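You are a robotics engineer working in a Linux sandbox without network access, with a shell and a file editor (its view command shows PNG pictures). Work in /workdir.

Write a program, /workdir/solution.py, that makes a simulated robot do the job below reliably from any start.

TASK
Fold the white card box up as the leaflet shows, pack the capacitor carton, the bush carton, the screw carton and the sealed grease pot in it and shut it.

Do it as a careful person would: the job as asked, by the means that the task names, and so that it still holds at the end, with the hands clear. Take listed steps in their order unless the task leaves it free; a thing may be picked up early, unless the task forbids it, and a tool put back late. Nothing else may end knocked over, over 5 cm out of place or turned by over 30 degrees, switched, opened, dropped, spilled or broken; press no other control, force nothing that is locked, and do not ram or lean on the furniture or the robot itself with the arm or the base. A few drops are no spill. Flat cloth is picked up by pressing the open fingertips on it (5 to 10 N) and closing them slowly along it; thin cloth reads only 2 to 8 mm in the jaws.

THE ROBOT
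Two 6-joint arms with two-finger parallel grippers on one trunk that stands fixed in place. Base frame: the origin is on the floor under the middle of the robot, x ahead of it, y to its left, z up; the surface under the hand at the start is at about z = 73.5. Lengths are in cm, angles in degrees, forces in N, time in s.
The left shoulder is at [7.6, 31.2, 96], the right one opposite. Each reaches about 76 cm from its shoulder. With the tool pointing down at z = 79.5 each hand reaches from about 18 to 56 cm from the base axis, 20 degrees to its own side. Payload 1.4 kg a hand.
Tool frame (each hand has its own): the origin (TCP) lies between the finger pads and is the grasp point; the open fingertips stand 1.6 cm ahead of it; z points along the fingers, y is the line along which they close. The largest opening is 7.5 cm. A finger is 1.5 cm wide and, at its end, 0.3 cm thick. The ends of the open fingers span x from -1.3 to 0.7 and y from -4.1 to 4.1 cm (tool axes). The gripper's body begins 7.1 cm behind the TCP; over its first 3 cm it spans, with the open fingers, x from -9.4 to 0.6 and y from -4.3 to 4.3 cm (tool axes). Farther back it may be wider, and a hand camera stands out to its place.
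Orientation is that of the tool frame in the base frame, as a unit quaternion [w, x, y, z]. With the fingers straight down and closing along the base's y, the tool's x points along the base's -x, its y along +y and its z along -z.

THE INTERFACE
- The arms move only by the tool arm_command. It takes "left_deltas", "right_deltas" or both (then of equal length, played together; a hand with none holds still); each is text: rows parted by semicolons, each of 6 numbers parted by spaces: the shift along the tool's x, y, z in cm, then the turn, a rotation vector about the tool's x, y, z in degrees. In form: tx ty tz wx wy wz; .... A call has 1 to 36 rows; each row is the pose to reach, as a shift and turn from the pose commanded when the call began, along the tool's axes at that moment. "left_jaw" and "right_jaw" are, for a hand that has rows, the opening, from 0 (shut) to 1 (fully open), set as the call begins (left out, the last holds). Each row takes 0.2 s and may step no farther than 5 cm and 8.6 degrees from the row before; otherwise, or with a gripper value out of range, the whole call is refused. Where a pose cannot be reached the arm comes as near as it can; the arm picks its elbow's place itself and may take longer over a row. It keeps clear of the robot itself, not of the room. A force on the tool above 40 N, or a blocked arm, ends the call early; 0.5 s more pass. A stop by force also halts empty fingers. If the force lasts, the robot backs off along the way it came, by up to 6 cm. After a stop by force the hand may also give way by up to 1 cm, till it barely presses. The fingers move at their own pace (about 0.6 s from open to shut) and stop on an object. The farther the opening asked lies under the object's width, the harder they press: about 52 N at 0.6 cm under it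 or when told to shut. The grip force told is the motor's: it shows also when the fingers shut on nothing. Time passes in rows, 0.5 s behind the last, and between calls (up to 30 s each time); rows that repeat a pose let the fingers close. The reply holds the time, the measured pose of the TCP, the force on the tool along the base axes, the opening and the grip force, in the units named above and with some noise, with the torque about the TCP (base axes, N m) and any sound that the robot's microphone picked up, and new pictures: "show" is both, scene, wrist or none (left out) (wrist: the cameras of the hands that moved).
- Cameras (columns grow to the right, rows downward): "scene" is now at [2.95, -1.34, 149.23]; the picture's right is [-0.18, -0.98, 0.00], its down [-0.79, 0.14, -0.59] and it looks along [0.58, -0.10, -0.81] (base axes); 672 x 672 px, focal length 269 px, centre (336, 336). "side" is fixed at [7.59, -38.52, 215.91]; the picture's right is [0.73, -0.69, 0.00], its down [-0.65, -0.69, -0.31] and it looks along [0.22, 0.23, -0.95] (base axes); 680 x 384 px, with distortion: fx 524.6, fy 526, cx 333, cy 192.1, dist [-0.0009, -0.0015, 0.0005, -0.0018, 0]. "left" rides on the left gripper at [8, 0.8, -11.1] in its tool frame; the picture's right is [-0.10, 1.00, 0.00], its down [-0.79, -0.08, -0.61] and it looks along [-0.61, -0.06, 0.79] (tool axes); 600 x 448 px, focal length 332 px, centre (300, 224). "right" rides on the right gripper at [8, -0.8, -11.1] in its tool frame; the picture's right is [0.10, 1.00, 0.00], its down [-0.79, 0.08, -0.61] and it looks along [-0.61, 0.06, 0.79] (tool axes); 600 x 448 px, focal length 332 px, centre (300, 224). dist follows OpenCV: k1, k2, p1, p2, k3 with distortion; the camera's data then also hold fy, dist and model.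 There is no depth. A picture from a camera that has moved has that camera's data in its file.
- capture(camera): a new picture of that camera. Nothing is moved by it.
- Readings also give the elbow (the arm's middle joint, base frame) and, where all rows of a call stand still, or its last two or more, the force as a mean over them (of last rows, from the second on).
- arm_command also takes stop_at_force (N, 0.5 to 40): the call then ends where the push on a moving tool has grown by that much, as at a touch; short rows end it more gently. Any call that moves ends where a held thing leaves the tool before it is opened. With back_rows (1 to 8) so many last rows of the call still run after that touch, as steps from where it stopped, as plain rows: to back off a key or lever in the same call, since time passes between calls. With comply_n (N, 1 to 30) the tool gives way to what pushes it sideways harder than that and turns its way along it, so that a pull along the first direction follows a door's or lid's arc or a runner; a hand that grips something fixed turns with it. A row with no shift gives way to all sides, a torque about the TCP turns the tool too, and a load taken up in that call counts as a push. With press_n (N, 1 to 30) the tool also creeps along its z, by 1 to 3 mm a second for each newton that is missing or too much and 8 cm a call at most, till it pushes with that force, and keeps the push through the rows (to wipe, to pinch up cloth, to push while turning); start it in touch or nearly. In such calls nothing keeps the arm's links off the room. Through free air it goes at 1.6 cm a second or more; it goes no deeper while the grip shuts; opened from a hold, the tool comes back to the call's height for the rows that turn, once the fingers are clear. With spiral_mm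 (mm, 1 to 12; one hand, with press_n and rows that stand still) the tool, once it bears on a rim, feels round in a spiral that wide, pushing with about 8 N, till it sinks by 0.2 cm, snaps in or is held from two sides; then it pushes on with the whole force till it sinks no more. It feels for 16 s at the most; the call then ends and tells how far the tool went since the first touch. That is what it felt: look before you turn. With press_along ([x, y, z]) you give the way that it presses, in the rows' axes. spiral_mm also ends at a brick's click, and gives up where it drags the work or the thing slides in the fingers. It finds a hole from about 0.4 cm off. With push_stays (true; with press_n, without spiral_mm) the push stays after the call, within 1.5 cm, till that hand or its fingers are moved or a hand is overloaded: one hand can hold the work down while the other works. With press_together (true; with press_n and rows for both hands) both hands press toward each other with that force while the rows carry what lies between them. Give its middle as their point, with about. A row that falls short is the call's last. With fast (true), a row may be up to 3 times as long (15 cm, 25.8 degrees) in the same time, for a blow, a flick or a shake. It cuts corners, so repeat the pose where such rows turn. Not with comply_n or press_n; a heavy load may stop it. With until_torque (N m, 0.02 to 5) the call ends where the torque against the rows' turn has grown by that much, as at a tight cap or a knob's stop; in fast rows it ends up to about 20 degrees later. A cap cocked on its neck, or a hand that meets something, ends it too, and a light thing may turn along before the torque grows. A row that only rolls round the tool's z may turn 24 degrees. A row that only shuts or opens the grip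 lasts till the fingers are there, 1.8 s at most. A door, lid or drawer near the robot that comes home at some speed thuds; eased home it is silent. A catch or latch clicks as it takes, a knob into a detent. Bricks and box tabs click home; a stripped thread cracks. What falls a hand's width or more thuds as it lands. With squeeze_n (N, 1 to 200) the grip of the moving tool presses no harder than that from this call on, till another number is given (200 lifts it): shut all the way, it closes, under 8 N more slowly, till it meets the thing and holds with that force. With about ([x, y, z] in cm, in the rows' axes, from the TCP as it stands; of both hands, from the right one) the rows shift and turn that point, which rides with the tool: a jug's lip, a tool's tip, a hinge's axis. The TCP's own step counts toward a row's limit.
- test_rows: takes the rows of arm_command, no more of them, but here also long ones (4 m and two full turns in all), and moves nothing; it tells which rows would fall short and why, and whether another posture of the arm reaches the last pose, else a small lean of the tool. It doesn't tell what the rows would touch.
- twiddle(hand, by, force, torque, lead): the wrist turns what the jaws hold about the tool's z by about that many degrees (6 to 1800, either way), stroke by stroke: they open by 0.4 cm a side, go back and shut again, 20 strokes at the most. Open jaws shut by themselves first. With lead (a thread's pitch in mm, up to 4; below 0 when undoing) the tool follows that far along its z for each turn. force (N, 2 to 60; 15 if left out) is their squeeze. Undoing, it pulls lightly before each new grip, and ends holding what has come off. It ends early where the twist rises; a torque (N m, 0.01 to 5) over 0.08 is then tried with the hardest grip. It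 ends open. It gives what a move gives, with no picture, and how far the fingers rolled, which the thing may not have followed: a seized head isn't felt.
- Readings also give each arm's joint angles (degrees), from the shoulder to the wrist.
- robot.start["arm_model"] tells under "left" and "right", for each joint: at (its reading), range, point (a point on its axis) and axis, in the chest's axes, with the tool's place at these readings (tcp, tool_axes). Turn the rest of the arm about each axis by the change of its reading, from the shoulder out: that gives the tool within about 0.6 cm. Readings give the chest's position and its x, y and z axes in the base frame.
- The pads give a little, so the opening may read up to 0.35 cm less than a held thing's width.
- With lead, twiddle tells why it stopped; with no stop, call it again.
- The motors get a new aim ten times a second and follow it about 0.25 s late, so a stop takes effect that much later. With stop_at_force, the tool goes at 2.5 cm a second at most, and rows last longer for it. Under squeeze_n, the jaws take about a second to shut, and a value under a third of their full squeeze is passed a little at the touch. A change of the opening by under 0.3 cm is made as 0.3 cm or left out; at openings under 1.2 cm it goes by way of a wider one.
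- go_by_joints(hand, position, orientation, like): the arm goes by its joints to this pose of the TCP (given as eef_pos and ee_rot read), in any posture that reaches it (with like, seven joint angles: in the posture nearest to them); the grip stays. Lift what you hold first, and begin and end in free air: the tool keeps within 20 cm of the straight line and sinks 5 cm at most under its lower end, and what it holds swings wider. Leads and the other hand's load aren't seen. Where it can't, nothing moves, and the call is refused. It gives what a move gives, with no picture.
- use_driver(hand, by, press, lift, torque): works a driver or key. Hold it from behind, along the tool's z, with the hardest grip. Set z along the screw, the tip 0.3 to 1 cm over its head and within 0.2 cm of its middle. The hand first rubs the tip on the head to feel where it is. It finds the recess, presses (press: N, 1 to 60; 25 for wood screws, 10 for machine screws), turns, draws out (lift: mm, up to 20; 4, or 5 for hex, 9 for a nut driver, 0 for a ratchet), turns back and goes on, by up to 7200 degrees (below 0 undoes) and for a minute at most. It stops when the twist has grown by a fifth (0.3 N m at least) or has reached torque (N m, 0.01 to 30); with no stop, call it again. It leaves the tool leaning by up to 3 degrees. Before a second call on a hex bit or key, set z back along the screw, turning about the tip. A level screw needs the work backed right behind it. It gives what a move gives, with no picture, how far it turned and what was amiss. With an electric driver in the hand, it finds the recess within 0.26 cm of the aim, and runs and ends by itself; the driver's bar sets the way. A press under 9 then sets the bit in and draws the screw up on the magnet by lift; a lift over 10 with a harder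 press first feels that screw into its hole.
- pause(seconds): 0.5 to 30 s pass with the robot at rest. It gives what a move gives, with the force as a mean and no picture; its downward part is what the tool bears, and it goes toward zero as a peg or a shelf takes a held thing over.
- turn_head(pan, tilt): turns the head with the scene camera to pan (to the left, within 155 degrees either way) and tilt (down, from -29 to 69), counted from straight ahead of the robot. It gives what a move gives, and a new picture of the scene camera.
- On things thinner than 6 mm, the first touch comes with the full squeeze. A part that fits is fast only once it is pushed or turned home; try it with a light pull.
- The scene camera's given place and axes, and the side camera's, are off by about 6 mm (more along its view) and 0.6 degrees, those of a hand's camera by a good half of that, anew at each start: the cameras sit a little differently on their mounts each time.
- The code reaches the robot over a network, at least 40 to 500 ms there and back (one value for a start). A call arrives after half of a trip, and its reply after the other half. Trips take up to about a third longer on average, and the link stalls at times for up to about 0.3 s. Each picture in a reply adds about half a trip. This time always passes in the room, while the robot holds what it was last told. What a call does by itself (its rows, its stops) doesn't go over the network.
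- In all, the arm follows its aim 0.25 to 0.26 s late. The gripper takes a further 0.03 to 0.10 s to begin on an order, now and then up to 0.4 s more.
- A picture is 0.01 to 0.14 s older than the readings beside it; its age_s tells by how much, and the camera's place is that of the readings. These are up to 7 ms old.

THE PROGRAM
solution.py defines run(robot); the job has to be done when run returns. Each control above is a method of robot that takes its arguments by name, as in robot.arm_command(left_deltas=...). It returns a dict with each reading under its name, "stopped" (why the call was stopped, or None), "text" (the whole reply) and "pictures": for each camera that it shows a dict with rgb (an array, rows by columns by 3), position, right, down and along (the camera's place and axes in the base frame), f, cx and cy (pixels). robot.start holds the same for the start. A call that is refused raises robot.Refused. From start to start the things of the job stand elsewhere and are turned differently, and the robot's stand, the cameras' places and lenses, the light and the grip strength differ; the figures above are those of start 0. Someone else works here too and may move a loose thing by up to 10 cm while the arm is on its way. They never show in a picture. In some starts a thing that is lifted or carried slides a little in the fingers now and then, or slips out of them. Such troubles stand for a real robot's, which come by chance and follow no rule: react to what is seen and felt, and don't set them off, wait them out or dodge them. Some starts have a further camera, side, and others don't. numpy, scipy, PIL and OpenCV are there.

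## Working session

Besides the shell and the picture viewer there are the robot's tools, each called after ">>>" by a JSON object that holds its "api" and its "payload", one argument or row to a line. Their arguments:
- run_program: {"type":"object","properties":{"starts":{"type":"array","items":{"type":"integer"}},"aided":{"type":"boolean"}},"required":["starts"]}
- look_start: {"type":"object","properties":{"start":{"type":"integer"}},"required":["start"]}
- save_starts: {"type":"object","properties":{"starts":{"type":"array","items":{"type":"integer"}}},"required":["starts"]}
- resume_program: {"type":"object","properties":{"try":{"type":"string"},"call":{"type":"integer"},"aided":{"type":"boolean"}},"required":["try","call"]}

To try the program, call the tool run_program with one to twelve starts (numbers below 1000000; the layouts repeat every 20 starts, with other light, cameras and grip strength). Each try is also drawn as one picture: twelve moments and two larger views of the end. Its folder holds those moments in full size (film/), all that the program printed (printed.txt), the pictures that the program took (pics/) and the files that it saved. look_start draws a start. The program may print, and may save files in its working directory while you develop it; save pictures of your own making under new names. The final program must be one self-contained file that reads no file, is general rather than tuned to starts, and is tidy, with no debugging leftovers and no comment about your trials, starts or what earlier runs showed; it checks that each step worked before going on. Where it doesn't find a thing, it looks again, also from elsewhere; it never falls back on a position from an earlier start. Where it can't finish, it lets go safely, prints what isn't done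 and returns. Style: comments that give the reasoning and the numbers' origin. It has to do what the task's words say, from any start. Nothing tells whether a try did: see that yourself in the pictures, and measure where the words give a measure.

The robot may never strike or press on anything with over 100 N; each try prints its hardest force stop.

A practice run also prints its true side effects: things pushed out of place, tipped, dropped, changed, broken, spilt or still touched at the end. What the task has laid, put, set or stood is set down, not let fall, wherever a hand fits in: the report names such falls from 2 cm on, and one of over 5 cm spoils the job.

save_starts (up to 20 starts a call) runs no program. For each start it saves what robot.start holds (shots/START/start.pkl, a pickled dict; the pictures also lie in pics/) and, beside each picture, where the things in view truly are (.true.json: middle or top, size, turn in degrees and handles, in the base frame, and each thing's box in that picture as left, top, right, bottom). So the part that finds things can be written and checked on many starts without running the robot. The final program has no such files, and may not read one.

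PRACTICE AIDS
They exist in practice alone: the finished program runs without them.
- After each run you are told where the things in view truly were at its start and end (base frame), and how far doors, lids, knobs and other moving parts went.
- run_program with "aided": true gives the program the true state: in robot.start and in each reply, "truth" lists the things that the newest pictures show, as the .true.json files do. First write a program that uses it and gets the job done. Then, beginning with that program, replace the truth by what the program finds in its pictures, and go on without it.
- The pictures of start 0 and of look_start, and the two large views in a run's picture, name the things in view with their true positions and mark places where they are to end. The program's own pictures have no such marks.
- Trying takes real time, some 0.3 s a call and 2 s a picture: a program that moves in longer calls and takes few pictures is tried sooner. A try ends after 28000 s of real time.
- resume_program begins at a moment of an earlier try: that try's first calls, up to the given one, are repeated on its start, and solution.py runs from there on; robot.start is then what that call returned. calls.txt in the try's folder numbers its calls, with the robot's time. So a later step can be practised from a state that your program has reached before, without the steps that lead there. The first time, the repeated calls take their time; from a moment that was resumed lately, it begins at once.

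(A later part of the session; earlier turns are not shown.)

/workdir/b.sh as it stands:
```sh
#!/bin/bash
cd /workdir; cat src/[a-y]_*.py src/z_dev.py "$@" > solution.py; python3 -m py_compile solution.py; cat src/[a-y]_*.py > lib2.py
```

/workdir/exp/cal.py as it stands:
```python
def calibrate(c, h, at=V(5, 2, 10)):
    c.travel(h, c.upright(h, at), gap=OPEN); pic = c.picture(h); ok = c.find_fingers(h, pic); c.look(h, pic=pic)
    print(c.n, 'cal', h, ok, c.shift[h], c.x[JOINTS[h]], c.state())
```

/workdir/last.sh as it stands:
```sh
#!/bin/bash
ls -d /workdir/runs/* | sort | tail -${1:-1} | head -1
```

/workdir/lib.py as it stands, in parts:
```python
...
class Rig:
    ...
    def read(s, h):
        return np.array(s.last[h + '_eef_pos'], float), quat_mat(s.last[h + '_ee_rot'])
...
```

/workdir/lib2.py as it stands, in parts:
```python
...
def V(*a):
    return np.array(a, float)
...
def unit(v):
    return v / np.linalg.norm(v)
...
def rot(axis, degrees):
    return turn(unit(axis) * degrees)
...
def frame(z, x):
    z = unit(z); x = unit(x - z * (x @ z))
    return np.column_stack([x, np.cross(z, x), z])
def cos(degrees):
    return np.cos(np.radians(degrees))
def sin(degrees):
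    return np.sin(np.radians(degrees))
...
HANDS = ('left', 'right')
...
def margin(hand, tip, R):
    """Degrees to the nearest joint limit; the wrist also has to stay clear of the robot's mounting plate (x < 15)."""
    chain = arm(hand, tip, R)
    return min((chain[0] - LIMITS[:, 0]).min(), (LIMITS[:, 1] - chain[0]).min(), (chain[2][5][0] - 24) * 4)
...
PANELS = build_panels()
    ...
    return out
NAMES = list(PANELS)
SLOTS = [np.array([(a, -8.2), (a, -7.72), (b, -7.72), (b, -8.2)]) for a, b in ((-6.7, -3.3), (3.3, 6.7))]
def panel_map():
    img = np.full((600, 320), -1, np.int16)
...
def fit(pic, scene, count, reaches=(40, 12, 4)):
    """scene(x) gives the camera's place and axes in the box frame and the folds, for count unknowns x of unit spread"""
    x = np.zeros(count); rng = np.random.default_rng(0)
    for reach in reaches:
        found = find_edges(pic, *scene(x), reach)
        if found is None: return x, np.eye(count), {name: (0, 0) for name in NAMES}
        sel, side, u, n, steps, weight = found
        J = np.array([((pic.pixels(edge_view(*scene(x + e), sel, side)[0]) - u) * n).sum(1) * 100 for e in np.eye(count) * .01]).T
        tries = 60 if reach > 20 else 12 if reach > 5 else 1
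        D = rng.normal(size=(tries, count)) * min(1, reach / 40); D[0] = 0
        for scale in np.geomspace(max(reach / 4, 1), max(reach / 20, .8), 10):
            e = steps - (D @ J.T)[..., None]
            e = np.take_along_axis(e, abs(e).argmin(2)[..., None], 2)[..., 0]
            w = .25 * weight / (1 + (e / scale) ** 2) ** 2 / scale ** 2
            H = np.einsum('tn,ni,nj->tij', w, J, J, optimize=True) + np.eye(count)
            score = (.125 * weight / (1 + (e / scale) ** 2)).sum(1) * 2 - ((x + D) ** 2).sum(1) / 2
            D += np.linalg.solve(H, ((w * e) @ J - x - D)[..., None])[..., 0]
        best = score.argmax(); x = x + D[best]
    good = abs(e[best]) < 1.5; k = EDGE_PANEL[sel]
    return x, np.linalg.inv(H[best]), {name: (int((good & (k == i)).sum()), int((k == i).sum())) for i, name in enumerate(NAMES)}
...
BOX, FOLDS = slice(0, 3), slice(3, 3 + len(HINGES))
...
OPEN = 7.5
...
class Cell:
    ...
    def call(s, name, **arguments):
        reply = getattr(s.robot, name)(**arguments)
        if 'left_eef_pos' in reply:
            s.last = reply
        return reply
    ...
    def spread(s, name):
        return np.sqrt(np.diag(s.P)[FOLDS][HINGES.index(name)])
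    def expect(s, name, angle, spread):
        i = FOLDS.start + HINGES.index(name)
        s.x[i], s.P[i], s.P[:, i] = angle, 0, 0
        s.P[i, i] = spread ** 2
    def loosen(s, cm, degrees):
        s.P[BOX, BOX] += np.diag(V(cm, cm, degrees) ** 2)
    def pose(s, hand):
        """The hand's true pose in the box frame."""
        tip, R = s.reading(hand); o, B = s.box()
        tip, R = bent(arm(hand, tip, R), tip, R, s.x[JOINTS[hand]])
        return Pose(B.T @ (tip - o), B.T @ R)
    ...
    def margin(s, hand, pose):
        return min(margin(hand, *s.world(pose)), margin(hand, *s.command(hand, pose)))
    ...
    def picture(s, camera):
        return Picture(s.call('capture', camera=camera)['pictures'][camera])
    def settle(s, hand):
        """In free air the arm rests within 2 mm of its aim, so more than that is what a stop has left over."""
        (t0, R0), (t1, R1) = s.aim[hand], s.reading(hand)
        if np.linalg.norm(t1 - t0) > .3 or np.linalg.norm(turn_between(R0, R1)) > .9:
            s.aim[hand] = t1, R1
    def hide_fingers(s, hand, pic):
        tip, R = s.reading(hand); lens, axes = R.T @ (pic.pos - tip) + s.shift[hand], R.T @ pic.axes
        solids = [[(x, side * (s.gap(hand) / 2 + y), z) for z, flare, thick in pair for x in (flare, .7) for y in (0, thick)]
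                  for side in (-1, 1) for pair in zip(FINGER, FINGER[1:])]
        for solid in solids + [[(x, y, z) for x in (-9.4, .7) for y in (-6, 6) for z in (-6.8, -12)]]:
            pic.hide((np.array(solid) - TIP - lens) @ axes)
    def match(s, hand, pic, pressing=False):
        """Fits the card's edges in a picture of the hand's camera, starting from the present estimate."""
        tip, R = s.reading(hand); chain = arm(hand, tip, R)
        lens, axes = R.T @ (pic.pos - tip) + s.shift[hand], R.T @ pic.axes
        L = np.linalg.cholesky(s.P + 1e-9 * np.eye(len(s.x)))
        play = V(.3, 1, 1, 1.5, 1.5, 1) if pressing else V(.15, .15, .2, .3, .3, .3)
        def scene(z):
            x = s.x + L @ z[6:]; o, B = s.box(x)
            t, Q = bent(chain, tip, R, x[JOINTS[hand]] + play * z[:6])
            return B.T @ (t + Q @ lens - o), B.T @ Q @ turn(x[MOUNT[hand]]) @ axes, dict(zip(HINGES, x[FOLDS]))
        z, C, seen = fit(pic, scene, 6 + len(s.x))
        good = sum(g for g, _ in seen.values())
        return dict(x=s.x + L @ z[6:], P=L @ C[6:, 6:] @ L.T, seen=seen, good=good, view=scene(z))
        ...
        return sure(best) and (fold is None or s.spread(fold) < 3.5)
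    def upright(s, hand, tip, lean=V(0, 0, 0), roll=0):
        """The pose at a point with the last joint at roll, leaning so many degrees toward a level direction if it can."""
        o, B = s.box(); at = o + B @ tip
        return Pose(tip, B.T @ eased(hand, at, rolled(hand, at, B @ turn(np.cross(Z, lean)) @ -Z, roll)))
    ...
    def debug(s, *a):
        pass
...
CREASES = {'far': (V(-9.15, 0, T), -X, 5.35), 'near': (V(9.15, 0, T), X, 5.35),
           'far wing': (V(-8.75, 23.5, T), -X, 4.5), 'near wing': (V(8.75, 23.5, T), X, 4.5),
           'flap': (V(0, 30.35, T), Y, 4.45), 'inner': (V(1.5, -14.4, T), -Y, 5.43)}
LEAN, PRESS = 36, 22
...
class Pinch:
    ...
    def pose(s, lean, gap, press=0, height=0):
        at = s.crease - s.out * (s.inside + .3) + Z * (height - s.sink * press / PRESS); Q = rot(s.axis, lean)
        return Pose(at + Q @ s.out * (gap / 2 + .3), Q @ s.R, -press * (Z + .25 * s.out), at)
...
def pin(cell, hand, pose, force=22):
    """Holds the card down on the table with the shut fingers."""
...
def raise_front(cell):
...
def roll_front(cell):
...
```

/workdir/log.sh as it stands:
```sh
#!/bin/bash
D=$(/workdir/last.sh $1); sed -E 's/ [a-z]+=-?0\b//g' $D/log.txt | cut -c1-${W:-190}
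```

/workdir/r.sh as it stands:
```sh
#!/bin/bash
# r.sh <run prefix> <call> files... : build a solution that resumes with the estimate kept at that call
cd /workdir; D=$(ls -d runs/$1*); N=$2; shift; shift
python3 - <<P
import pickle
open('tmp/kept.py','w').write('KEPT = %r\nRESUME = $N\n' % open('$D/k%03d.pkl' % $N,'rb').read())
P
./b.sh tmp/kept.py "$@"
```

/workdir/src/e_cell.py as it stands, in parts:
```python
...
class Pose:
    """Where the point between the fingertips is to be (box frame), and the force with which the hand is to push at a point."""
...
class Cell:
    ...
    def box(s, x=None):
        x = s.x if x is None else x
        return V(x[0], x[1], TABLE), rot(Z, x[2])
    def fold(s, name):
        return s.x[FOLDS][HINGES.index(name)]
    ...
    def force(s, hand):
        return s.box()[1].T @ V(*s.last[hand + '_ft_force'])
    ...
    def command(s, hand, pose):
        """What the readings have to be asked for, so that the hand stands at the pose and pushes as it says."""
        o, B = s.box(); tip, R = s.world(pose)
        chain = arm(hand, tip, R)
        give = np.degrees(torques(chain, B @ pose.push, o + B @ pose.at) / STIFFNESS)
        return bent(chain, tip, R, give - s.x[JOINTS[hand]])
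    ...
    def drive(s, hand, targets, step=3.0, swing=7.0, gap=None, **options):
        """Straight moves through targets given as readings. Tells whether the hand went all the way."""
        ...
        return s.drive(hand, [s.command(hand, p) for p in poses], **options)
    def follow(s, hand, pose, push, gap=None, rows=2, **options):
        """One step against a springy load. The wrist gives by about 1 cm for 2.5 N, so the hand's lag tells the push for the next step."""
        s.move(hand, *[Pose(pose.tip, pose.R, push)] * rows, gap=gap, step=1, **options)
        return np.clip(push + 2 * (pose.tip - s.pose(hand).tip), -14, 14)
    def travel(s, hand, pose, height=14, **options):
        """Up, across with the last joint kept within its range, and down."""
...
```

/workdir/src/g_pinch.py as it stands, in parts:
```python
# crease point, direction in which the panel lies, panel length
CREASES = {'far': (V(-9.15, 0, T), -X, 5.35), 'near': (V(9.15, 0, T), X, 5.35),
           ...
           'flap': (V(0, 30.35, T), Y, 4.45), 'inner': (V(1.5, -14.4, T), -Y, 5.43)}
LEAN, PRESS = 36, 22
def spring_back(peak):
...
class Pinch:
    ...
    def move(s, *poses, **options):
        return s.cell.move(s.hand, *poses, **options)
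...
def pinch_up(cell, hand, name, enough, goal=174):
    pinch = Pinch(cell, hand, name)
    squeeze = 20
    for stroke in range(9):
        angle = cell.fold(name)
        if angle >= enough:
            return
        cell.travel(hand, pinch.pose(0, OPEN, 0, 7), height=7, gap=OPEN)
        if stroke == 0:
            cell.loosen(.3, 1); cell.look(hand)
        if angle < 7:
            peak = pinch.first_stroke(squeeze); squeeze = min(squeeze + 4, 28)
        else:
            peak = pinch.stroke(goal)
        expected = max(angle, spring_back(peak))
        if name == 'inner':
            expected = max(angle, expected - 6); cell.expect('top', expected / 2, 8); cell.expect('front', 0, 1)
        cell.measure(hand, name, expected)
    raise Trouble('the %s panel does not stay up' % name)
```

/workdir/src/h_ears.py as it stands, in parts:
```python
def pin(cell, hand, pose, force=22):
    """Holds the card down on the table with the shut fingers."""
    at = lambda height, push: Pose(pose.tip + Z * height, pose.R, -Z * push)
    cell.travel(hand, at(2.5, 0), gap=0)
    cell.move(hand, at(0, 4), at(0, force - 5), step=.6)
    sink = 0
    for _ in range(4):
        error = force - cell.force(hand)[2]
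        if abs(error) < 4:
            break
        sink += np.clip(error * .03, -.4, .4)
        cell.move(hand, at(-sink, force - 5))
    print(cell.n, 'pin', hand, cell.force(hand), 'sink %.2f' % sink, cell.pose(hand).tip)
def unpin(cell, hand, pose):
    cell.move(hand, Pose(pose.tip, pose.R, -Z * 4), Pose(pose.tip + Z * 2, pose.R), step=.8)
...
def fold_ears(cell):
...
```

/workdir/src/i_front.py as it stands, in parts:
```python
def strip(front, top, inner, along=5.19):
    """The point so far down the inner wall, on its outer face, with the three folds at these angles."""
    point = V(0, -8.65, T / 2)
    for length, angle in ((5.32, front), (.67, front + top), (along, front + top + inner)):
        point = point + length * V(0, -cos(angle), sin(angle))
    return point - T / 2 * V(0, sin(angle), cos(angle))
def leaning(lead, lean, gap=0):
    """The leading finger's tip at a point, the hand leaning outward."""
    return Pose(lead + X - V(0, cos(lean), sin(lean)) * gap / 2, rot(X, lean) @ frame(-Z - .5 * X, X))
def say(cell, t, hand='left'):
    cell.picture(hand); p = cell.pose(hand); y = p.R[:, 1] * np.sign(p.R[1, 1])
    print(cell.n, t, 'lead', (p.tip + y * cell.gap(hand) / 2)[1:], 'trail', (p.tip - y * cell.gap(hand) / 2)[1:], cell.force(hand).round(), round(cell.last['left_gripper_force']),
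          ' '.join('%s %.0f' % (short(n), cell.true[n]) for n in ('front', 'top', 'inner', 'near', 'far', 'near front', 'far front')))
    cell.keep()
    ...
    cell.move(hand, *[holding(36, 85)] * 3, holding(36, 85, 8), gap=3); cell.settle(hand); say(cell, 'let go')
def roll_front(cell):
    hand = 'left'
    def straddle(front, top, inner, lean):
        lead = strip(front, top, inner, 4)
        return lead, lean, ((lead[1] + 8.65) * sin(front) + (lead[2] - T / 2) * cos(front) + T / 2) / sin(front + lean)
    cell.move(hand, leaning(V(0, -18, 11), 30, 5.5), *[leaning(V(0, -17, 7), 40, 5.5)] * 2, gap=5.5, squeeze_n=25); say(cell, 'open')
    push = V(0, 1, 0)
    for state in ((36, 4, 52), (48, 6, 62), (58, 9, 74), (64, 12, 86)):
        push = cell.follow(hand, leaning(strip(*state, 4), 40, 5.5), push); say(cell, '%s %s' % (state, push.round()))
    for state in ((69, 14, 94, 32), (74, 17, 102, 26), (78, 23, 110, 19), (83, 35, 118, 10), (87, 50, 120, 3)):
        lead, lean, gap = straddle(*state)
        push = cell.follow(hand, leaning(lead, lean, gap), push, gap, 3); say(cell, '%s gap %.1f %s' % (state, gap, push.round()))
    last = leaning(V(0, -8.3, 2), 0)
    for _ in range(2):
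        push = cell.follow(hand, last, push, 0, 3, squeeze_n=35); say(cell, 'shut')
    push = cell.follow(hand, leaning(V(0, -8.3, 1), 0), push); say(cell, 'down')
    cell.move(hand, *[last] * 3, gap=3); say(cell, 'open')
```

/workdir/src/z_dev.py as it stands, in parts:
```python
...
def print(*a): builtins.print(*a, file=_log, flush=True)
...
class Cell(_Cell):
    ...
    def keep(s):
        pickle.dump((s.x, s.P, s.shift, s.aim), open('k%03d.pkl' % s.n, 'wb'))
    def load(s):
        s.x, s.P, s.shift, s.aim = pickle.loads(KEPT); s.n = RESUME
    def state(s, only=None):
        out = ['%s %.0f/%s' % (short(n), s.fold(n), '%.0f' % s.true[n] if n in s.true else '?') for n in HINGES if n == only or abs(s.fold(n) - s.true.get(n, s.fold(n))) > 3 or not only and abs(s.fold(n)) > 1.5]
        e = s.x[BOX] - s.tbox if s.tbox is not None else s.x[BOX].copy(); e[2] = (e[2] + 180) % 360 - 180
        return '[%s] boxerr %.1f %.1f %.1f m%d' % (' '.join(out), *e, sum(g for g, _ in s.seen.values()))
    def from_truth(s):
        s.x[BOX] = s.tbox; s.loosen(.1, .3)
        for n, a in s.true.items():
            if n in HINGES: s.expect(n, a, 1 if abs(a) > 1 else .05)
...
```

```bash
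cd /workdir && python3 - <<'E'
import re
s=open('src/e_cell.py').read()
a=s.index("        good = sum(g for g, _ in seen.values())"); b=s.index("    def upright(")
s=s[:a]+'''        good, due = np.sum(list(seen.values()), 0)
        return dict(x=s.x + L @ z[6:], P=L @ C[6:, 6:] @ L.T, seen=seen, good=good, share=good / max(due, 55), view=scene(z))
    def look(s, hand, fold=None, guesses=(), pic=None):
        """Updates the estimate from a picture. Where the edges aren't as expected, the card may have slid or a fold be elsewhere."""
        s.settle(hand)
        pic = pic or s.picture(hand)
        s.hide_fingers(hand, pic)
        shows = lambda m: fold is None or m['seen'][fold][0] >= max(8, .45 * m['seen'][fold][1])
        best = s.match(hand, pic); kept = s.x.copy(), s.P.copy()
        s.loosen(2.5, 6, 5)
        for guess in (None, None, *guesses):
            if best['share'] > .75 and shows(best):
                break
            if guess is not None:
                s.expect(fold, guess, 10)
            other = s.match(hand, pic)
            if other['good'] + 30 * shows(other) > 1.05 * best['good'] + 30 * shows(best):
                best = other
        found = best['share'] > .55
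        s.x, s.P = (best['x'], best['P']) if found else kept
        s.seen = best['seen']; s.debug(pic, best['view'])
        return found and shows(best) and (fold is None or s.spread(fold) < 3.5)
'''+s[b:]
s=s.replace('''    def loosen(s, cm, degrees):
        s.P[BOX, BOX] += np.diag(V(cm, cm, degrees) ** 2)
''','''    def loosen(s, cm, degrees, folds=0):
        s.P[BOX, BOX] += np.diag(V(cm, cm, degrees) ** 2)
        s.P[FOLDS, FOLDS] += np.diag((folds * (abs(s.x[FOLDS]) > 3)) ** 2.)
''')
open('src/e_cell.py','w').write(s)
s=open('src/d_vis.py').read()
s=s.replace("rng = np.random.default_rng(0)\n","\n").replace("x = np.zeros(count); \n","x = np.zeros(count)\n").replace("D = rng.normal","D = RANDOM.normal").replace("NAMES = list(PANELS)\n","NAMES = list(PANELS)\nRANDOM = np.random.default_rng(0)\n")
open('src/d_vis.py','w').write(s)
E
./b.sh; cat > tmp/maps.py <<'E'
exec(open('/workdir/lib2.py').read())
class R_: pass
r=R_(); r.start={h+k:v for h in HANDS for k,v in (('_ee_rot',[0,0,1,0]),('_eef_pos',[30,0,95]))}
c=Cell(r)
def room(name,hand):
    p=Pinch.__new__(Pinch); p.cell,p.hand,p.name=c,hand,name; p.crease,p.out,p.length=CREASES[name]; p.axis=np.cross(p.out,Z); p.inside,p.sink=2,0
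    best=-99
    for side in (1,-1):
        for slant in range(-20,31,10):
            p.R=frame(-Z-side*np.tan(np.radians(slant))*p.axis,side*p.axis)
            m=99
            for lean,gap in ((LEAN,2),(0,OPEN),(LEAN,6)):
                m=min(m,c.margin(hand,p.pose(lean,gap,PRESS)))
                if m<best: break
            best=max(best,m)
    return best
xs=range(30,52,2)
for name in ('far','near','inner','far wing','near wing','flap'):
    print(name,'   x',list(xs))
    for yaw in (150,170,185,200,218):
        line=''
        for y in (-28,-20,-12):
            line+=' |'
            for x in xs:
                c.x[BOX]=x,y,yaw; m=room(name,'right'); line+='%3d'%np.clip(m,-9,30)
        print(yaw,line)
E
python3 tmp/maps.py
```

```text
far    x [30, 32, 34, 36, 38, 40, 42, 44, 46, 48, 50]
150  | 30 30 30 30 30 30 30 30 30 30 30 | 30 30 30 30 30 30 30 30 30 30 30 | 30 30 30 30 30 30 30 30 30 30 30
170  | 21 29 30 30 30 30 30 30 30 23 -7 | 23 30 30 30 30 30 30 30 30 30 16 | 24 25 30 30 30 30 30 30 30 26 10
185  | 15 23 30 30 30 30 30 30 24 10 -9 | 13 21 28 30 30 30 30 30 23 -6 -9 | 12 20 23 29 30 30 30 30 20 -9 -9
200  | 28 30 30 30 30 30 30 30 30 28 13 | 25 30 30 30 30 30 30 28 21 -8 -9 | 24 30 30 30 30 30 25 13 -9 -9 -9
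218  | 30 30 30 30 30 30 30 30 30 30 30 | 30 30 30 30 30 30 30 30 30 30 17 | 30 30 30 30 30 30 29 23  3 -9 -9
near    x [30, 32, 34, 36, 38, 40, 42, 44, 46, 48, 50]
150  |  7 15 19 21 24 27 28 29 30 27 23 |  7 15 17 20 26 28 28 30 30 30 30 |  7 13 17 19 26 28 30 30 30 30 30
170  | -9 -3  4 12 18 20 21 17 13  9  4 | -9 -3  4 12 16 21 23 23 19 14 11 | -9 -3  4 10 16 21 25 30 25 20 14
185  | -9 -7  0  8 16 18 15 11  6  2 -3 | -9 -7  0  8 16 21 17 13  8  3 -2 | -9 -9 -1  6 13 20 18 15 10  5 -1
200  | -2  5 13 18 21 20 21 20 16 13  8 | -2  5 13 21 18 15 13 10  6  2 -3 | -2  5 13 21 17 13  9  4 -1 -9 -9
218  | 15 23 24 24 24 28 30 29 30 30 26 | 15 22 22 22 23 23 23 21 19 15 11 | 15 20 18 16 14 12 11  9  6  2 -2
inner    x [30, 32, 34, 36, 38, 40, 42, 44, 46, 48, 50]
150  | 30 30 30 30 30 30 30 30 30 30 30 | 30 30 30 30 30 30 30 30 30 30 24 | 30 30 30 30 30 30 30 19 12 -9 -9
170  | 30 30 30 30 30 30 30 30 30 30 30 | 30 30 30 30 30 30 30 30 30 30 30 | 30 30 30 30 30 30 30 30 30 30 30
185  | 30 30 30 30 30 30 30 30 30 30 30 | 30 30 30 30 30 30 30 30 30 30 30 | 30 30 30 30 30 30 30 30 30 30 30
200  | 30 30 30 30 30 30 30 30 30 30 30 | 30 30 30 30 30 30 30 30 30 30 30 | 25 30 30 30 30 30 30 30 30 30 30
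218  | 12 20 28 27 30 30 30 30 30 30 30 | 12 20 28 27 30 30 30 30 30 30 30 | 12 20 23 27 30 30 30 30 30 30 30
far wing    x [30, 32, 34, 36, 38, 40, 42, 44, 46, 48, 50]
150  | -9 -7  0  7 15 23 30 30 30 30 30 | -9 -5  2 10 17 25 30 30 30 30 30 | -8 -1  6 13 21 28 30 30 30 30 30
170  | -1  6 14 18 20 28 30 30 30 25  3 |  0  7 14 22 30 30 30 30 30 29 20 |  2  9 17 24 30 30 30 30 30 30 25
185  | 21 27 30 30 30 30 30 30 13 -7 -9 | 26 28 30 30 30 30 30 30 24  6 -9 | 24 30 30 30 30 30 30 30 23 -7 -9
200  | 30 30 30 30 30 30 28  6  0 -9 -9 | 30 30 30 30 30 30 30 15  2 -9 -9 | 30 30 30 30 30 30 28 15 -9 -9 -9
218  | 30 30 30 30 30 28  8 -9 -9 -9 -9 | 30 30 30 30 30 28  6 -5 -9 -9 -9 | 30 30 30 30 30 15  3 -9 -9 -9 -9
near wing    x [30, 32, 34, 36, 38, 40, 42, 44, 46, 48, 50]
150  | -9 -9 -9 -9 -6  1  9 17 18 15 11 | -9 -9 -9 -9 -6  1  9 17 20 20 19 | -9 -9 -9 -9 -6  1  9 17 20 21 23
170  | -9 -9 -9 -3  4 12 16 18 15 10  5 | -9 -9 -9 -2  5 13 21 18 14 10  5 | -9 -9 -9 -2  5 13 19 17 13  9  5
185  | -5  2  7 14 20 26 25 19 13  5  0 | -5  2  9 15 20 24 20 15 12  7  0 | -5  2 10 17 20 19 16 12  7  2 -4
200  | 19 26 28 30 30 30 29 22 14 -9 -9 | 21 26 28 30 30 27 22 16  9 -4 -7 | 22 23 24 25 21 17 13  8  4 -3 -9
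218  | 30 30 30 30 30 30 30 19 -9 -9 -9 | 30 30 30 30 30 30 27 18 -9 -9 -9 | 30 30 30 29 25 19 13 -7 -9 -9 -9
flap    x [30, 32, 34, 36, 38, 40, 42, 44, 46, 48, 50]
150  | -3  4 12 20 28 29 30 30 30 30 30 | -3  4 12 20 28 30 30 30 30 30 30 | -3  4 12 20 28 29 30 30 30 30 30
170  | 30 30 30 30 30 30 30 30 30 30 30 | 30 30 30 30 30 30 30 30 30 30 30 | 30 30 30 30 30 30 30 30 30 30 30
185  | 30 30 30 30 30 30 30 30 30 30 30 | 30 30 30 30 30 30 30 30 30 30 30 | 30 30 30 30 30 30 30 30 30 30 30
200  | 30 30 30 30 30 30 30 30 16 -7 -8 | 30 30 30 30 30 30 30 30 30 30 23 | 30 30 30 30 30 30 30 30 30 30 30
218  | 30 30 30 27 11  2 -9 -9 -9 -9 -9 | 30 30 30 30 30 30 14 -1 -9 -9 -9 | 30 30 30 30 30 30 30 21 -9 -9 -9
```

```bash
cd /workdir && cat > src/f_place.py <<'E'
def press(cell, hand, pose, force):
    """Lowers the fingertips on the card. The height is known to 2 mm only, so the sink is set by the force that is read."""
    cell.move(hand, Pose(pose.tip, pose.R, -Z * 4), Pose(pose.tip, pose.R, -Z * (force - 5)), step=.6)
    for _ in range(4):
        error = force - cell.force(hand)[2]
        if abs(error) < 4:
            break
        pose = Pose(pose.tip - Z * np.clip(error * .03, -.4, .4), pose.R)
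        cell.move(hand, Pose(pose.tip, pose.R, -Z * (force - 5)))
    return pose
def drag(cell, goal, hand='right'):
    """Slides the flat card under the fingertips, without turning it."""
    pose = cell.upright(hand, Z * T)
    cell.travel(hand, Pose(pose.tip + 2 * Z, pose.R), height=10, gap=0)
    pose = press(cell, hand, pose, 14)
    start, at = cell.x[BOX].copy(), cell.pose(hand).tip
    way = cell.box()[1].T @ V(*(goal - start)[:2], 0); push = unit(way) * 3
    for f in np.r_[np.linspace(0, 1, int(np.linalg.norm(way) / 4) + 2)[1:], 1, 1]:
        tip = V(*(at + f * way)[:2], pose.tip[2])
        push = cell.follow(hand, Pose(tip, pose.R), V(*push[:2], -9), load=.6)
        pose = Pose(tip - Z * np.clip((14 - cell.force(hand)[2]) * .02, -.3, .3), pose.R)
        print(cell.n, 'drag', push, cell.pose(hand).tip - at, cell.force(hand))
        if f == 1 and np.linalg.norm((cell.pose(hand).tip - at - way)[:2]) < .6:
            break
    end = cell.pose(hand).tip
    cell.move(hand, Pose(V(*end[:2], pose.tip[2]), pose.R, -Z * 6), Pose(end + 3 * Z, pose.R), step=1)
    cell.x[:2] += (cell.box()[1] @ (end - at))[:2]
    cell.loosen(1, 4)
def wall_grip(cell, hand, wall, height=0):
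    """The poses in which a hand can take a standing side wall by the middle of its edge, the fingertips 3.2 cm from its crease."""
    crease, out, _ = CREASES[wall]; axis = np.cross(out, Z); angle = cell.fold(wall)
    up = rot(axis, angle) @ out
    return [Pose(crease - Z * T / 2 + up * (3.2 + height), frame(-up + slant * axis, side * axis)) for side in (1, -1) for slant in (0, -.3, .3)]
def carry(cell, goal, hand='right'):
    """Takes a standing side wall and slides the card by it."""
    start = cell.x[BOX].copy(); error = goal - start; error[2] = (error[2] + 180) % 360 - 180
    def room(option):
        rooms = []
        for cell.x[BOX] in (start + error, start):
            rooms.append(cell.margin(hand, wall_grip(cell, hand, option[0])[option[1]]))
        return min(*rooms, 15) - 3 * (option[1] % 3 > 0)
    wall, k = max([(w, k) for w in ('far', 'near') if cell.fold(w) > 55 for k in range(6)], key=room)
    cell.travel(hand, wall_grip(cell, hand, wall, 4.5)[k], height=9, gap=4, squeeze_n=20)
    cell.loosen(.2, .5); cell.look(hand)
    start = cell.x[BOX].copy(); error = goal - start; error[2] = (error[2] + 180) % 360 - 180
    grip = wall_grip(cell, hand, wall)[k]
    cell.move(hand, grip, step=1.5)
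    cell.move(hand, *[grip] * 4, gap=0)
    print(cell.n, 'carry', wall, k, cell.gap(hand), cell.force(hand))
    way = []
    for f, lift in ((0, .5), (.5, .5), (1, .5), (1, 0)):
        cell.x[BOX] = start + f * error
        way.append(cell.command(hand, Pose(grip.tip + Z * lift, grip.R)))
    cell.drive(hand, way, step=1.5, swing=4)
    cell.move(hand, *[grip] * 4, wall_grip(cell, hand, wall, 4.5)[k], gap=3, step=1.5)
    cell.loosen(.5, 1.5); cell.expect(wall, cell.fold(wall), 3)
def place(cell, goal):
    start = cell.x[BOX].copy()
    (carry if max(cell.fold('far'), cell.fold('near')) > 55 else drag)(cell, goal)
    cell.travel('right', cell.upright('right', V(4, 2, 12)), height=10, gap=OPEN)
    ok = cell.look('right')
    print(cell.n, 'place', goal - start, 'left', goal - cell.x[BOX], ok, cell.state())
E
python3 - <<'E'
s=open('/workdir/src/e_cell.py').read()
s=s.replace("def follow(s, hand, pose, push, gap=None, rows=2, **options):","def follow(s, hand, pose, push, gap=None, rows=2, load=1, **options):").replace("push + 2 * (pose.tip","push + 2 * load * (pose.tip")
open('/workdir/src/e_cell.py','w').write(s)
s=open('/workdir/src/h_ears.py').read()
a=s.index('    at = lambda height, push'); b=s.index('def unpin')
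s=s[:a]+'''    cell.travel(hand, Pose(pose.tip + 2.5 * Z, pose.R), gap=0)
    press(cell, hand, pose, force)
    print(cell.n, 'pin', hand, cell.force(hand), cell.pose(hand).tip)
'''+s[b:]
open('/workdir/src/h_ears.py','w').write(s)
s=open('/workdir/src/g_pinch.py').read()
a=s.index('# crease point'); b=s.index('LEAN, PRESS')
open('/workdir/src/g_pinch.py','w').write(s[b:].replace("cell.expect('top', expected / 2, 8)","cell.expect('top', 2, 2)"))
open('/workdir/src/c_model.py','a').write(s[a:b])
E
cat > exp/p4.py <<'E'
def run(robot):
    c = Cell(robot); c.from_truth()
    calibrate(c, 'right')
    place(c, V(42.5, -24, -171))
    pinch_up(c, 'right', 'far', 82, 160)
    place(c, V(44, -18, -195))
    pinch_up(c, 'right', 'near', 82, 160)
    place(c, V(42, -20, -177)); c.keep()
    c.travel('right', c.upright('right', V(0, 25, 12)))
    calibrate(c, 'left', V(3, -6, 10))
    fold_ears(c); print(c.state())
    pinch_up(c, 'right', 'inner', 45, 138)
E
./b.sh exp/cal.py exp/p4.py
```

```text
(no output)
```

>>> {"api": "run_program", "payload": {
  "starts": [5],
  "aided": true
}}

```text
start 5: the program ran to its end; ended at 483 s after 264 calls; force stops 0; side effects: none; picture: runs/054_start5/film.png
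truly, at the start (base frame, cm): white card box middle [41.6, -18.5, 73.6], turned -171.0 degrees; capacitor carton middle [58.9, 30.7, 75.8], turned -7.0 degrees; white card box inside top [41.6, -18.7, 73.8], turned -171.0 degrees; bush carton middle [65.2, 24.0, 75.7], turned -7.0 degrees; screw carton middle [57.6, 19.8, 75.6], turned -7.0 degrees; sealed grease pot middle [64.0, 14.0, 75.7], turned -7.0 degrees; white card box right front ear middle [28.1, -9.2, 73.6], turned to -0.0 degrees (shut 90.0, open 0.0); white card box front wall middle [39.8, -7.3, 73.6], turned to -0.0 degrees (shut 90.0, open 0.0); white card box wall top middle [39.3, -4.4, 73.6], turned to -0.0 degrees (shut 90.0, open 0.0); white card box inner wall middle [38.9, -1.5, 73.6], turned to -0.0 degrees (shut 90.0, open 0.0); white card box right side middle [29.9, -20.4, 73.6], turned to 0.0 degrees (shut 90.0, open 0.0); white card box left front ear middle [51.4, -5.6, 73.6], turned to -0.0 degrees (shut 90.0, open 0.0); white card box left side middle [53.2, -16.7, 73.6], turned to 0.0 degrees (shut 90.0, open 0.0); white card box right back ear middle [31.7, -31.5, 73.6], turned to 0.0 degrees (shut 90.0, open 0.0); white card box back wall middle [43.3, -29.7, 73.6], turned to -0.0 degrees (shut 90.0, open 0.0); white card box left back ear middle [55.0, -27.8, 73.6], turned to 0.0 degrees (shut 90.0, open 0.0)
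truly, at the end (base frame, cm): white card box middle [43.6, -20.9, 73.7], turned -171.0 degrees; capacitor carton middle [58.9, 30.7, 75.8], turned -7.0 degrees; white card box inside top [43.6, -21.1, 73.8], turned -171.0 degrees; bush carton middle [65.2, 24.0, 75.7], turned -7.0 degrees; screw carton middle [57.6, 19.8, 75.6], turned -7.0 degrees; sealed grease pot middle [64.0, 14.0, 75.7], turned -7.0 degrees; white card box inner wall middle [41.0, -4.8, 75.7], turned to 47.7 degrees (shut 90.0, open 0.0); white card box wall top middle [41.3, -6.8, 73.7], turned to 1.9 degrees (shut 90.0, open 0.0); white card box front wall middle [41.8, -9.7, 73.6], turned to 0.0 degrees (shut 90.0, open 0.0); white card box right front ear middle [35.4, -13.8, 77.0], turned to 90.7 degrees (shut 90.0, open 0.0); white card box left front ear middle [48.8, -11.8, 76.6], turned to 91.8 degrees (shut 90.0, open 0.0); white card box right side middle [33.8, -22.5, 76.2], turned to 74.8 degrees (shut 90.0, open 0.0); white card box left side middle [52.9, -19.4, 76.3], turned to 83.3 degrees (shut 90.0, open 0.0); white card box right back ear middle [38.0, -30.3, 77.0], turned to 89.6 degrees (shut 90.0, open 0.0); white card box left back ear middle [51.3, -28.2, 76.6], turned to 89.1 degrees (shut 90.0, open 0.0); white card box back wall middle [45.3, -32.1, 73.7], turned to -0.0 degrees (shut 90.0, open 0.0)
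truly, parts that move: white card box right front ear turns from 90 (shut) to 0 (open) degrees: -0 at the start, -10.3 to 169 on the way, 90.7 at the end; white card box front wall turns from 90 (shut) to 0 (open) degrees: -0 at the start, -0.1 to 0.1 on the way, 0 at the end; white card box wall top turns from 90 (shut) to 0 (open) degrees: -0 at the start, -0.1 to 13.6 on the way, 1.9 at the end; white card box inner wall turns from 90 (shut) to 0 (open) degrees: -0 at the start, -0 to 99.1 on the way, 47.7 at the end; white card box right side turns from 90 (shut) to 0 (open) degrees: 0 at the start, 0 to 139.7 on the way, 74.8 at the end; white card box left front ear turns from 90 (shut) to 0 (open) degrees: -0 at the start, -19 to 167.5 on the way, 91.8 at the end; white card box left side turns from 90 (shut) to 0 (open) degrees: 0 at the start, 0 to 143.4 on the way, 83.3 at the end; white card box right back ear turns from 90 (shut) to 0 (open) degrees: 0 at the start, -10.3 to 166.5 on the way, 89.6 at the end
```

```bash
cd /workdir; W=170 ./log.sh
```

```text
2 cal right True [ 0.11  0.36 -0.24] [-0.65 -0.75  0.44 -0.31 -0.48  1.44] [] boxerr 0.0 0.0 0.0 m168
5 drag [ 0.04  4.62 -9.16] [-0.01  1.45 -0.04] [-4.24 -6.92 14.8 ]
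6 drag [-0.08  5.67 -9.14] [ 0.13  4.73 -0.04] [-0.94 -6.53 16.6 ]
7 drag [-0.2   6.32 -9.09] [ 0.13  5.06 -0.02] [-2.72 -5.03 13.9 ]
10 place [ 0.85 -5.54 -0.03] left [ 0.46 -1.61  0.51] True [] boxerr 0.0 -0.1 0.5 m183
22 far ok +3 (35, 35) 1.0 [far 16/18] boxerr 0.2 -0.1 -0.0 m164
30 far ok +1 (41, 41) 1.3 [far 31/31] boxerr 0.2 -0.2 0.1 m144
39 far ok +1 (42, 42) 1.2 [far 46/46] boxerr 0.2 -0.2 0.3 m146
50 far ok +1 (32, 32) 1.9 [far 73/72] boxerr 0.2 0.0 -0.3 m113
   ! 61 stopped in row 3 (right hand): the held thing left the tool; the commanded pose is now the []
63 far ok +1 (27, 28) 1.8 [far 83/83 ff 0/-4 fb 0/-4] boxerr 0.1 0.1 0.3 m105
67 carry far 1 0.25 [0.92 0.02 0.4 ]
71 place [  4.71   5.1  -26.32] left [ 0.13 -0.01 -0.68] True [far 81/82 ff 0/-4 fb -0/-4] boxerr 0.4 0.2 -0.3 m156
82 near ok +1 (29, 39) 2.7 [near 11/14 ff 0/-4 fb -0/-4] boxerr 0.2 0.1 -0.2 m117
90 near ok +1 (42, 42) 1.5 [near 26/25 ff 0/-4 fb -0/-4] boxerr 0.2 0.1 -0.2 m127
99 near ok +1 (42, 42) 1.4 [near 33/34 ff 0/-4 fb -0/-4] boxerr 0.2 0.0 -0.3 m127
108 near ok +1 (42, 42) 1.3 [near 45/45 ff 0/-4 fb -0/-4] boxerr 0.3 0.0 -0.3 m132
119 near ok +1 (38, 38) 2.4 [near 70/68 ff 0/-4 fb -0/-4] boxerr 0.2 0.1 -0.2 m115
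   ! 131 stopped in row 3 (right hand): the held thing left the tool; the commanded pose is now the []
133 near ok +1 (31, 32) 1.9 [near 83/80 ff 0/-4 fb -0/-4] boxerr -0.2 0.1 0.0 m101
137 carry near 3 0.25 [-1.36 -3.2   1.7 ]
141 place [-2.75 -1.33 18.95] left [0.51 0.21 0.27] True [near 83/80 far 80/82 ff 0/-4 fb -0/-4] boxerr -0.2 -0.2 -0.3 m162
144 cal left False [0. 0. 0.] [-0.07  0.15  0.04 -1.13 -0.23  0.46] [near 79/80 far 80/82 ff 0/-4 fb -0/-4] boxerr 0.6 -0.1 0.9 m226
147 pin left [ 2.76 -3.59 19.3 ] [ 2.51 -7.86 -0.27]
153 clamp [ 2.06 -1.    0.4 ] 1.12 [near 79/86 nb 0/166 ff 0/-4 fb -0/-4] boxerr 0.4 -0.2 -0.3 m125
160 clamp [-0.38  0.42  0.4 ] 1.15 [near 79/75 far 79/84 ff 0/-4 fb -0/168] boxerr 0.4 -0.3 -0.4 m105
166 pin left [ 1.41 -2.07 18.1 ] [ -6.15 -18.29  -0.34]
172 clamp [-2.29 -1.9  -1.6 ] 1.04 [near 75/84 nf 0/169 far 79/76 ff 0/-4 fb 85/89] boxerr 0.1 0.1 -0.5 m99
178 pin left [ 0.55 -1.13 23.3 ] [  7.   -18.35   0.04]
   ! 182  ['right hand out of reach, approached as far as the arm can: row 4 (row 4: the arm would meet the other arm; short by 1.3 cm and 0.0 degrees)']
184 clamp [ 2.01  0.21 -0.3 ] 1.08 [nf 85/91 far 75/87 ff 0/168 fb 85/89] boxerr 0.3 0.1 -0.3 m83
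193 near back ok +5 (17, 17) 0.6 [nb 90/90] boxerr 0.2 -0.1 -0.2 m152
196 near front ok +3 (14, 17) 0.7 [nf 90/91] boxerr 0.2 -0.1 -0.3 m108
201 far back ok +5 (25, 25) 0.5 [fb 89/89] boxerr 0.2 -0.1 -0.4 m164
204 far front ok +3 (22, 22) 0.6 [ff 91/92] boxerr 0.3 -0.1 -0.6 m110
[near 75/75 nf 91/91 nb 90/90 far 77/77 ff 91/92 fb 89/89] boxerr 0.3 -0.1 -0.6 m110
213 inner ok +1 (47, 47) 2.6 [inner 5/5] boxerr 0.1 0.1 -0.6 m121
221 inner ok +1 (44, 44) 3.2 [inner 13/15] boxerr 0.1 0.0 -0.5 m129
229 inner ok +1 (55, 57) 1.9 [inner 21/23] boxerr 0.4 -0.1 -0.5 m90
237 inner ok +1 (56, 57) 1.7 [inner 26/29] boxerr 0.4 -0.0 -0.3 m92
246 inner ok +1 (57, 57) 1.5 [inner 34/36] boxerr 0.5 -0.1 -0.3 m90
255 inner ok +1 (58, 58) 1.4 [inner 41/42] boxerr 0.5 -0.1 -0.3 m88
264 inner ok +1 (57, 58) 1.3 [inner 48/50] boxerr 0.5 -0.1 -0.3 m82
```

```bash
cd /workdir
cat > exp/p4.py <<'E'
def run(robot):
    c = Cell(robot); c.load()
    c.travel('right', c.upright('right', V(0, 4, 10))); c.loosen(.3, 1); c.look('right')
    pin(c, 'right', Pose(V(3.3, 1.5, T), frame(-Z - .42 * Y, X))); c.keep()
    raise_front(c)
    roll_front(c)
E
./r.sh 054 264 exp/cal.py exp/p4.py
```

```text
(no output)
```

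>>> {"api": "resume_program", "payload": {
  "try": "054_start5",
  "call": 264,
  "aided": true
}}

```text
start 5: the program ran to its end; ended at 533 s after 47 calls; force stops 2, the hardest at 45 N; side effects: kitbox is still touched; kitbox front is still touched; kitbox inner is still touched; picture: runs/055_start5/film.png
truly, at the start (base frame, cm): white card box middle [41.6, -18.5, 73.6], turned -171.0 degrees; capacitor carton middle [58.9, 30.7, 75.8], turned -7.0 degrees; white card box inside top [41.6, -18.7, 73.8], turned -171.0 degrees; bush carton middle [65.2, 24.0, 75.7], turned -7.0 degrees; screw carton middle [57.6, 19.8, 75.6], turned -7.0 degrees; sealed grease pot middle [64.0, 14.0, 75.7], turned -7.0 degrees; white card box right front ear middle [28.1, -9.2, 73.6], turned to -0.0 degrees (shut 90.0, open 0.0); white card box front wall middle [39.8, -7.3, 73.6], turned to -0.0 degrees (shut 90.0, open 0.0); white card box wall top middle [39.3, -4.4, 73.6], turned to -0.0 degrees (shut 90.0, open 0.0); white card box inner wall middle [38.9, -1.5, 73.6], turned to -0.0 degrees (shut 90.0, open 0.0); white card box right side middle [29.9, -20.4, 73.6], turned to 0.0 degrees (shut 90.0, open 0.0); white card box left front ear middle [51.4, -5.6, 73.6], turned to -0.0 degrees (shut 90.0, open 0.0); white card box left side middle [53.2, -16.7, 73.6], turned to 0.0 degrees (shut 90.0, open 0.0); white card box right back ear middle [31.7, -31.5, 73.6], turned to 0.0 degrees (shut 90.0, open 0.0); white card box back wall middle [43.3, -29.7, 73.6], turned to -0.0 degrees (shut 90.0, open 0.0); white card box left back ear middle [55.0, -27.8, 73.6], turned to 0.0 degrees (shut 90.0, open 0.0)
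truly, at the end (base frame, cm): white card box middle [43.6, -20.7, 73.6], turned -171.0 degrees; capacitor carton middle [58.9, 30.7, 75.8], turned -7.0 degrees; white card box inside top [43.6, -20.9, 73.8], turned -171.0 degrees; bush carton middle [65.2, 24.0, 75.7], turned -7.0 degrees; screw carton middle [57.6, 19.8, 75.6], turned -7.0 degrees; sealed grease pot middle [64.0, 14.0, 75.7], turned -7.0 degrees; white card box wall top middle [42.4, -12.5, 79.3], turned to 10.4 degrees (shut 90.0, open 0.0); white card box inner wall middle [42.8, -15.1, 79.1], turned to 88.0 degrees (shut 90.0, open 0.0); white card box front wall middle [42.3, -12.3, 76.3], turned to 92.5 degrees (shut 90.0, open 0.0); white card box right back ear middle [38.4, -30.0, 76.7], turned to 89.5 degrees (shut 90.0, open 0.0); white card box right front ear middle [35.8, -14.5, 76.6], turned to 109.9 degrees (shut 90.0, open 0.0); white card box right side middle [34.2, -22.2, 76.3], turned to 82.7 degrees (shut 90.0, open 0.0); white card box left front ear middle [49.2, -12.5, 76.6], turned to 110.7 degrees (shut 90.0, open 0.0); white card box back wall middle [45.3, -31.9, 73.6], turned to -0.0 degrees (shut 90.0, open 0.0); white card box left back ear middle [51.4, -28.0, 76.6], turned to 89.0 degrees (shut 90.0, open 0.0); white card box left side middle [53.0, -19.3, 76.3], turned to 82.8 degrees (shut 90.0, open 0.0)
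truly, parts that move: white card box right front ear turns from 90 (shut) to 0 (open) degrees: -0 at the start, -10.3 to 169 on the way, 109.9 at the end; white card box front wall turns from 90 (shut) to 0 (open) degrees: -0 at the start, -0.1 to 93.9 on the way, 92.5 at the end; white card box wall top turns from 90 (shut) to 0 (open) degrees: -0 at the start, -0.8 to 13.6 on the way, 10.4 at the end; white card box inner wall turns from 90 (shut) to 0 (open) degrees: -0 at the start, -0 to 99.1 on the way, 88 at the end; white card box right side turns from 90 (shut) to 0 (open) degrees: 0 at the start, 0 to 139.7 on the way, 82.7 at the end; white card box left front ear turns from 90 (shut) to 0 (open) degrees: -0 at the start, -19 to 167.5 on the way, 110.7 at the end; white card box left side turns from 90 (shut) to 0 (open) degrees: 0 at the start, 0 to 143.4 on the way, 82.8 at the end; white card box right back ear turns from 90 (shut) to 0 (open) degrees: 0 at the start, -10.3 to 166.5 on the way, 89.5 at the end
```

```bash
cd /workdir; W=190 ./log.sh
```

```text
268 pin right [-1.98  5.47 24.8 ] [3.44 2.13 0.12]
271 hover lead [-19.06   6.98] trail [-20.87   5.38] [ 2. -1.  3.] 0 front 0 top 2 inner 49 near 75 far 83 nf 91 ff 92
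274 grasp lead [-16.12   1.81] trail [-16.28   1.66] [-1. -1.  1.] 30 front 0 top 2 inner 48 near 75 far 83 nf 91 ff 92
277 24 [-0.  1.  3.] 47 lead [-14.85   4.82] trail [-15.06   4.75] [ 3. -4. -2.] 31 front 23 top 3 inner 49 near 75 far 83 nf 91 ff 92
280 48 [-0.  2.  3.] 41 lead [-12.92   6.94] trail [-13.14   6.94] [ 4. -7. -4.] 30 front 45 top 3 inner 44 near 75 far 83 nf 91 ff 92
284 73 [-1.  4.  2.] 32 lead [-10.71   8.38] trail [-10.96   8.38] [-5. 10.  1.] 30 front 69 top -0 inner 20 near 75 far 83 nf 91 ff 92
286 73 [-2.  5.  1.] 32 lead [-10.56   8.38] trail [-10.81   8.37] [-1.  2.  3.] 31 front 71 top -1 inner 18 near 75 far 83 nf 91 ff 92
288 back lead [-14.     5.79] trail [-14.22   5.77] [-3.  4.  0.] 30 front 32 top 2 inner 54 near 75 far 83 nf 91 ff 92
290 let go lead [-12.76  11.62] trail [-15.77  11.37] [ 0.  0. -3.] 0 front 32 top 2 inner 49 near 75 far 83 nf 91 ff 92
292 open lead [-17.01   7.08] trail [-21.26   3.54] [0. 1. 2.] 0 front 32 top 2 inner 49 near 75 far 83 nf 91 ff 92
294 (36, 4, 52) [ 0.  1. -0.] lead [-13.26   7.97] trail [-17.48   4.38] [ 1. -3.  2.] 0 front 41 top 3 inner 54 near 75 far 83 nf 91 ff 92
296 (48, 6, 62) [ 0.  1. -0.] lead [-11.08   8.31] trail [-15.33   4.76] [ 3. -6.  3.] 0 front 52 top 4 inner 63 near 75 far 83 nf 91 ff 92
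298 (58, 9, 74) [ 0.  1. -1.] lead [-8.74  8.03] trail [-12.99   4.46] [ 4. -7.  2.] 0 front 63 top 6 inner 76 near 75 far 83 nf 91 ff 92
300 (64, 12, 86) [ 0.  1. -1.] lead [-7.32  7.19] trail [-11.55   3.61] [ 1. -4.  2.] 0 front 70 top 8 inner 90 near 75 far 83 nf 91 ff 92
302 (69, 14, 94, 32) gap 4.2 [ 0.  0. -2.] lead [-6.32  6.61] trail [-9.84  4.3 ] [ 2. -4.  3.] 2 front 78 top 9 inner 94 near 75 far 83 nf 97 ff 92
304 (74, 17, 102, 26) gap 4.0 [ 0. -1. -4.] lead [-5.54  5.96] trail [-9.04  4.11] [ 2. -6.  8.] 3 front 91 top 8 inner 93 near 79 far 83 nf 115 ff 92
306 (78, 23, 110, 19) gap 3.4 [ 0. -2. -6.] lead [-5.51  5.43] trail [-8.84  4.17] [  5. -11.  24.] 7 front 94 top 12 inner 93 near 81 far 81 nf 121 ff 124
308 (83, 35, 118, 10) gap 2.5 [ 0. -3. -9.] lead [-6.09  4.5 ] trail [-9.35  3.89] [  7. -12.  33.] 22 front 94 top 11 inner 94 near 81 far 82 nf 122 ff 124
   ! 309 stopped in row 2 (left hand): the force on the tool passed its limit at 41 N (the readings []
310 (87, 50, 120, 3) gap 1.5 [  1.  -5. -14.] lead [-5.1   5.72] trail [-8.92  5.02] [ 2. -4.  9.] 0 front 93 top 9 inner 96 near 82 far 82 nf 115 ff 115
   ! 311 stopped in row 7 (left hand): the force on the tool passed its limit at 45 N (the readings []
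```

```bash
cd /workdir
python3 - <<'E'
s=open('/workdir/src/i_front.py').read()
a=s.index('def roll_front')
s=s[:a]+'''def roll_front(cell):
    hand = 'left'; push = V(0, 1, 0)
    def go(pose, gap=None, tries=3, **options):
        nonlocal push
        for _ in range(tries):
            push = cell.follow(hand, pose, push, gap, **options)
            if np.linalg.norm((cell.pose(hand).tip - pose.tip)[1:]) < .25:
                break
    cell.move(hand, leaning(V(0, -18, 11), 30, 5), *[leaning(V(0, -17, 7), 40, 5)] * 2, gap=5, squeeze_n=30); say(cell, 'open')
    for state in ((38, 4, 54), (52, 6, 62), (64, 7, 67), (75, 7, 70), (83, 8, 70)):
        go(leaning(strip(*state, 4), 40, 5), tries=2); say(cell, '%s %s' % (state, push.round()))
    for front, top, hook, lean in ((84, 10, 88, 33), (84, 11, 99, 25), (84, 13, 110, 18), (85, 16, 122, 12), (86, 24, 135, 7), (87, 35, 148, 4), (88, 48, 161, 2)):
        lead = strip(front, top, hook - top, 4)
        gap = ((lead[1] + 8.65) * sin(front) + (lead[2] - T / 2) * cos(front) + T / 2) / sin(front + lean)
        go(leaning(lead, lean, gap), gap); say(cell, '%d %d gap %.1f %s' % (front, hook, gap, push.round()))
        if cell.force(hand)[2] > 24: return
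    last = leaning(V(0, -8.37, 2), 0)
    go(last, 0, rows=4, squeeze_n=45); say(cell, 'shut')
    for z in (1.6, 1.2, .8):
        go(leaning(V(0, -8.37, z), 0), tries=1); say(cell, 'down')
    cell.move(hand, *[leaning(V(0, -8.37, 1), 0)] * 3, gap=3); say(cell, 'open')
'''
open('/workdir/src/i_front.py','w').write(s)
E
./r.sh 054 264 exp/cal.py exp/p4.py
```

```text
(no output)
```

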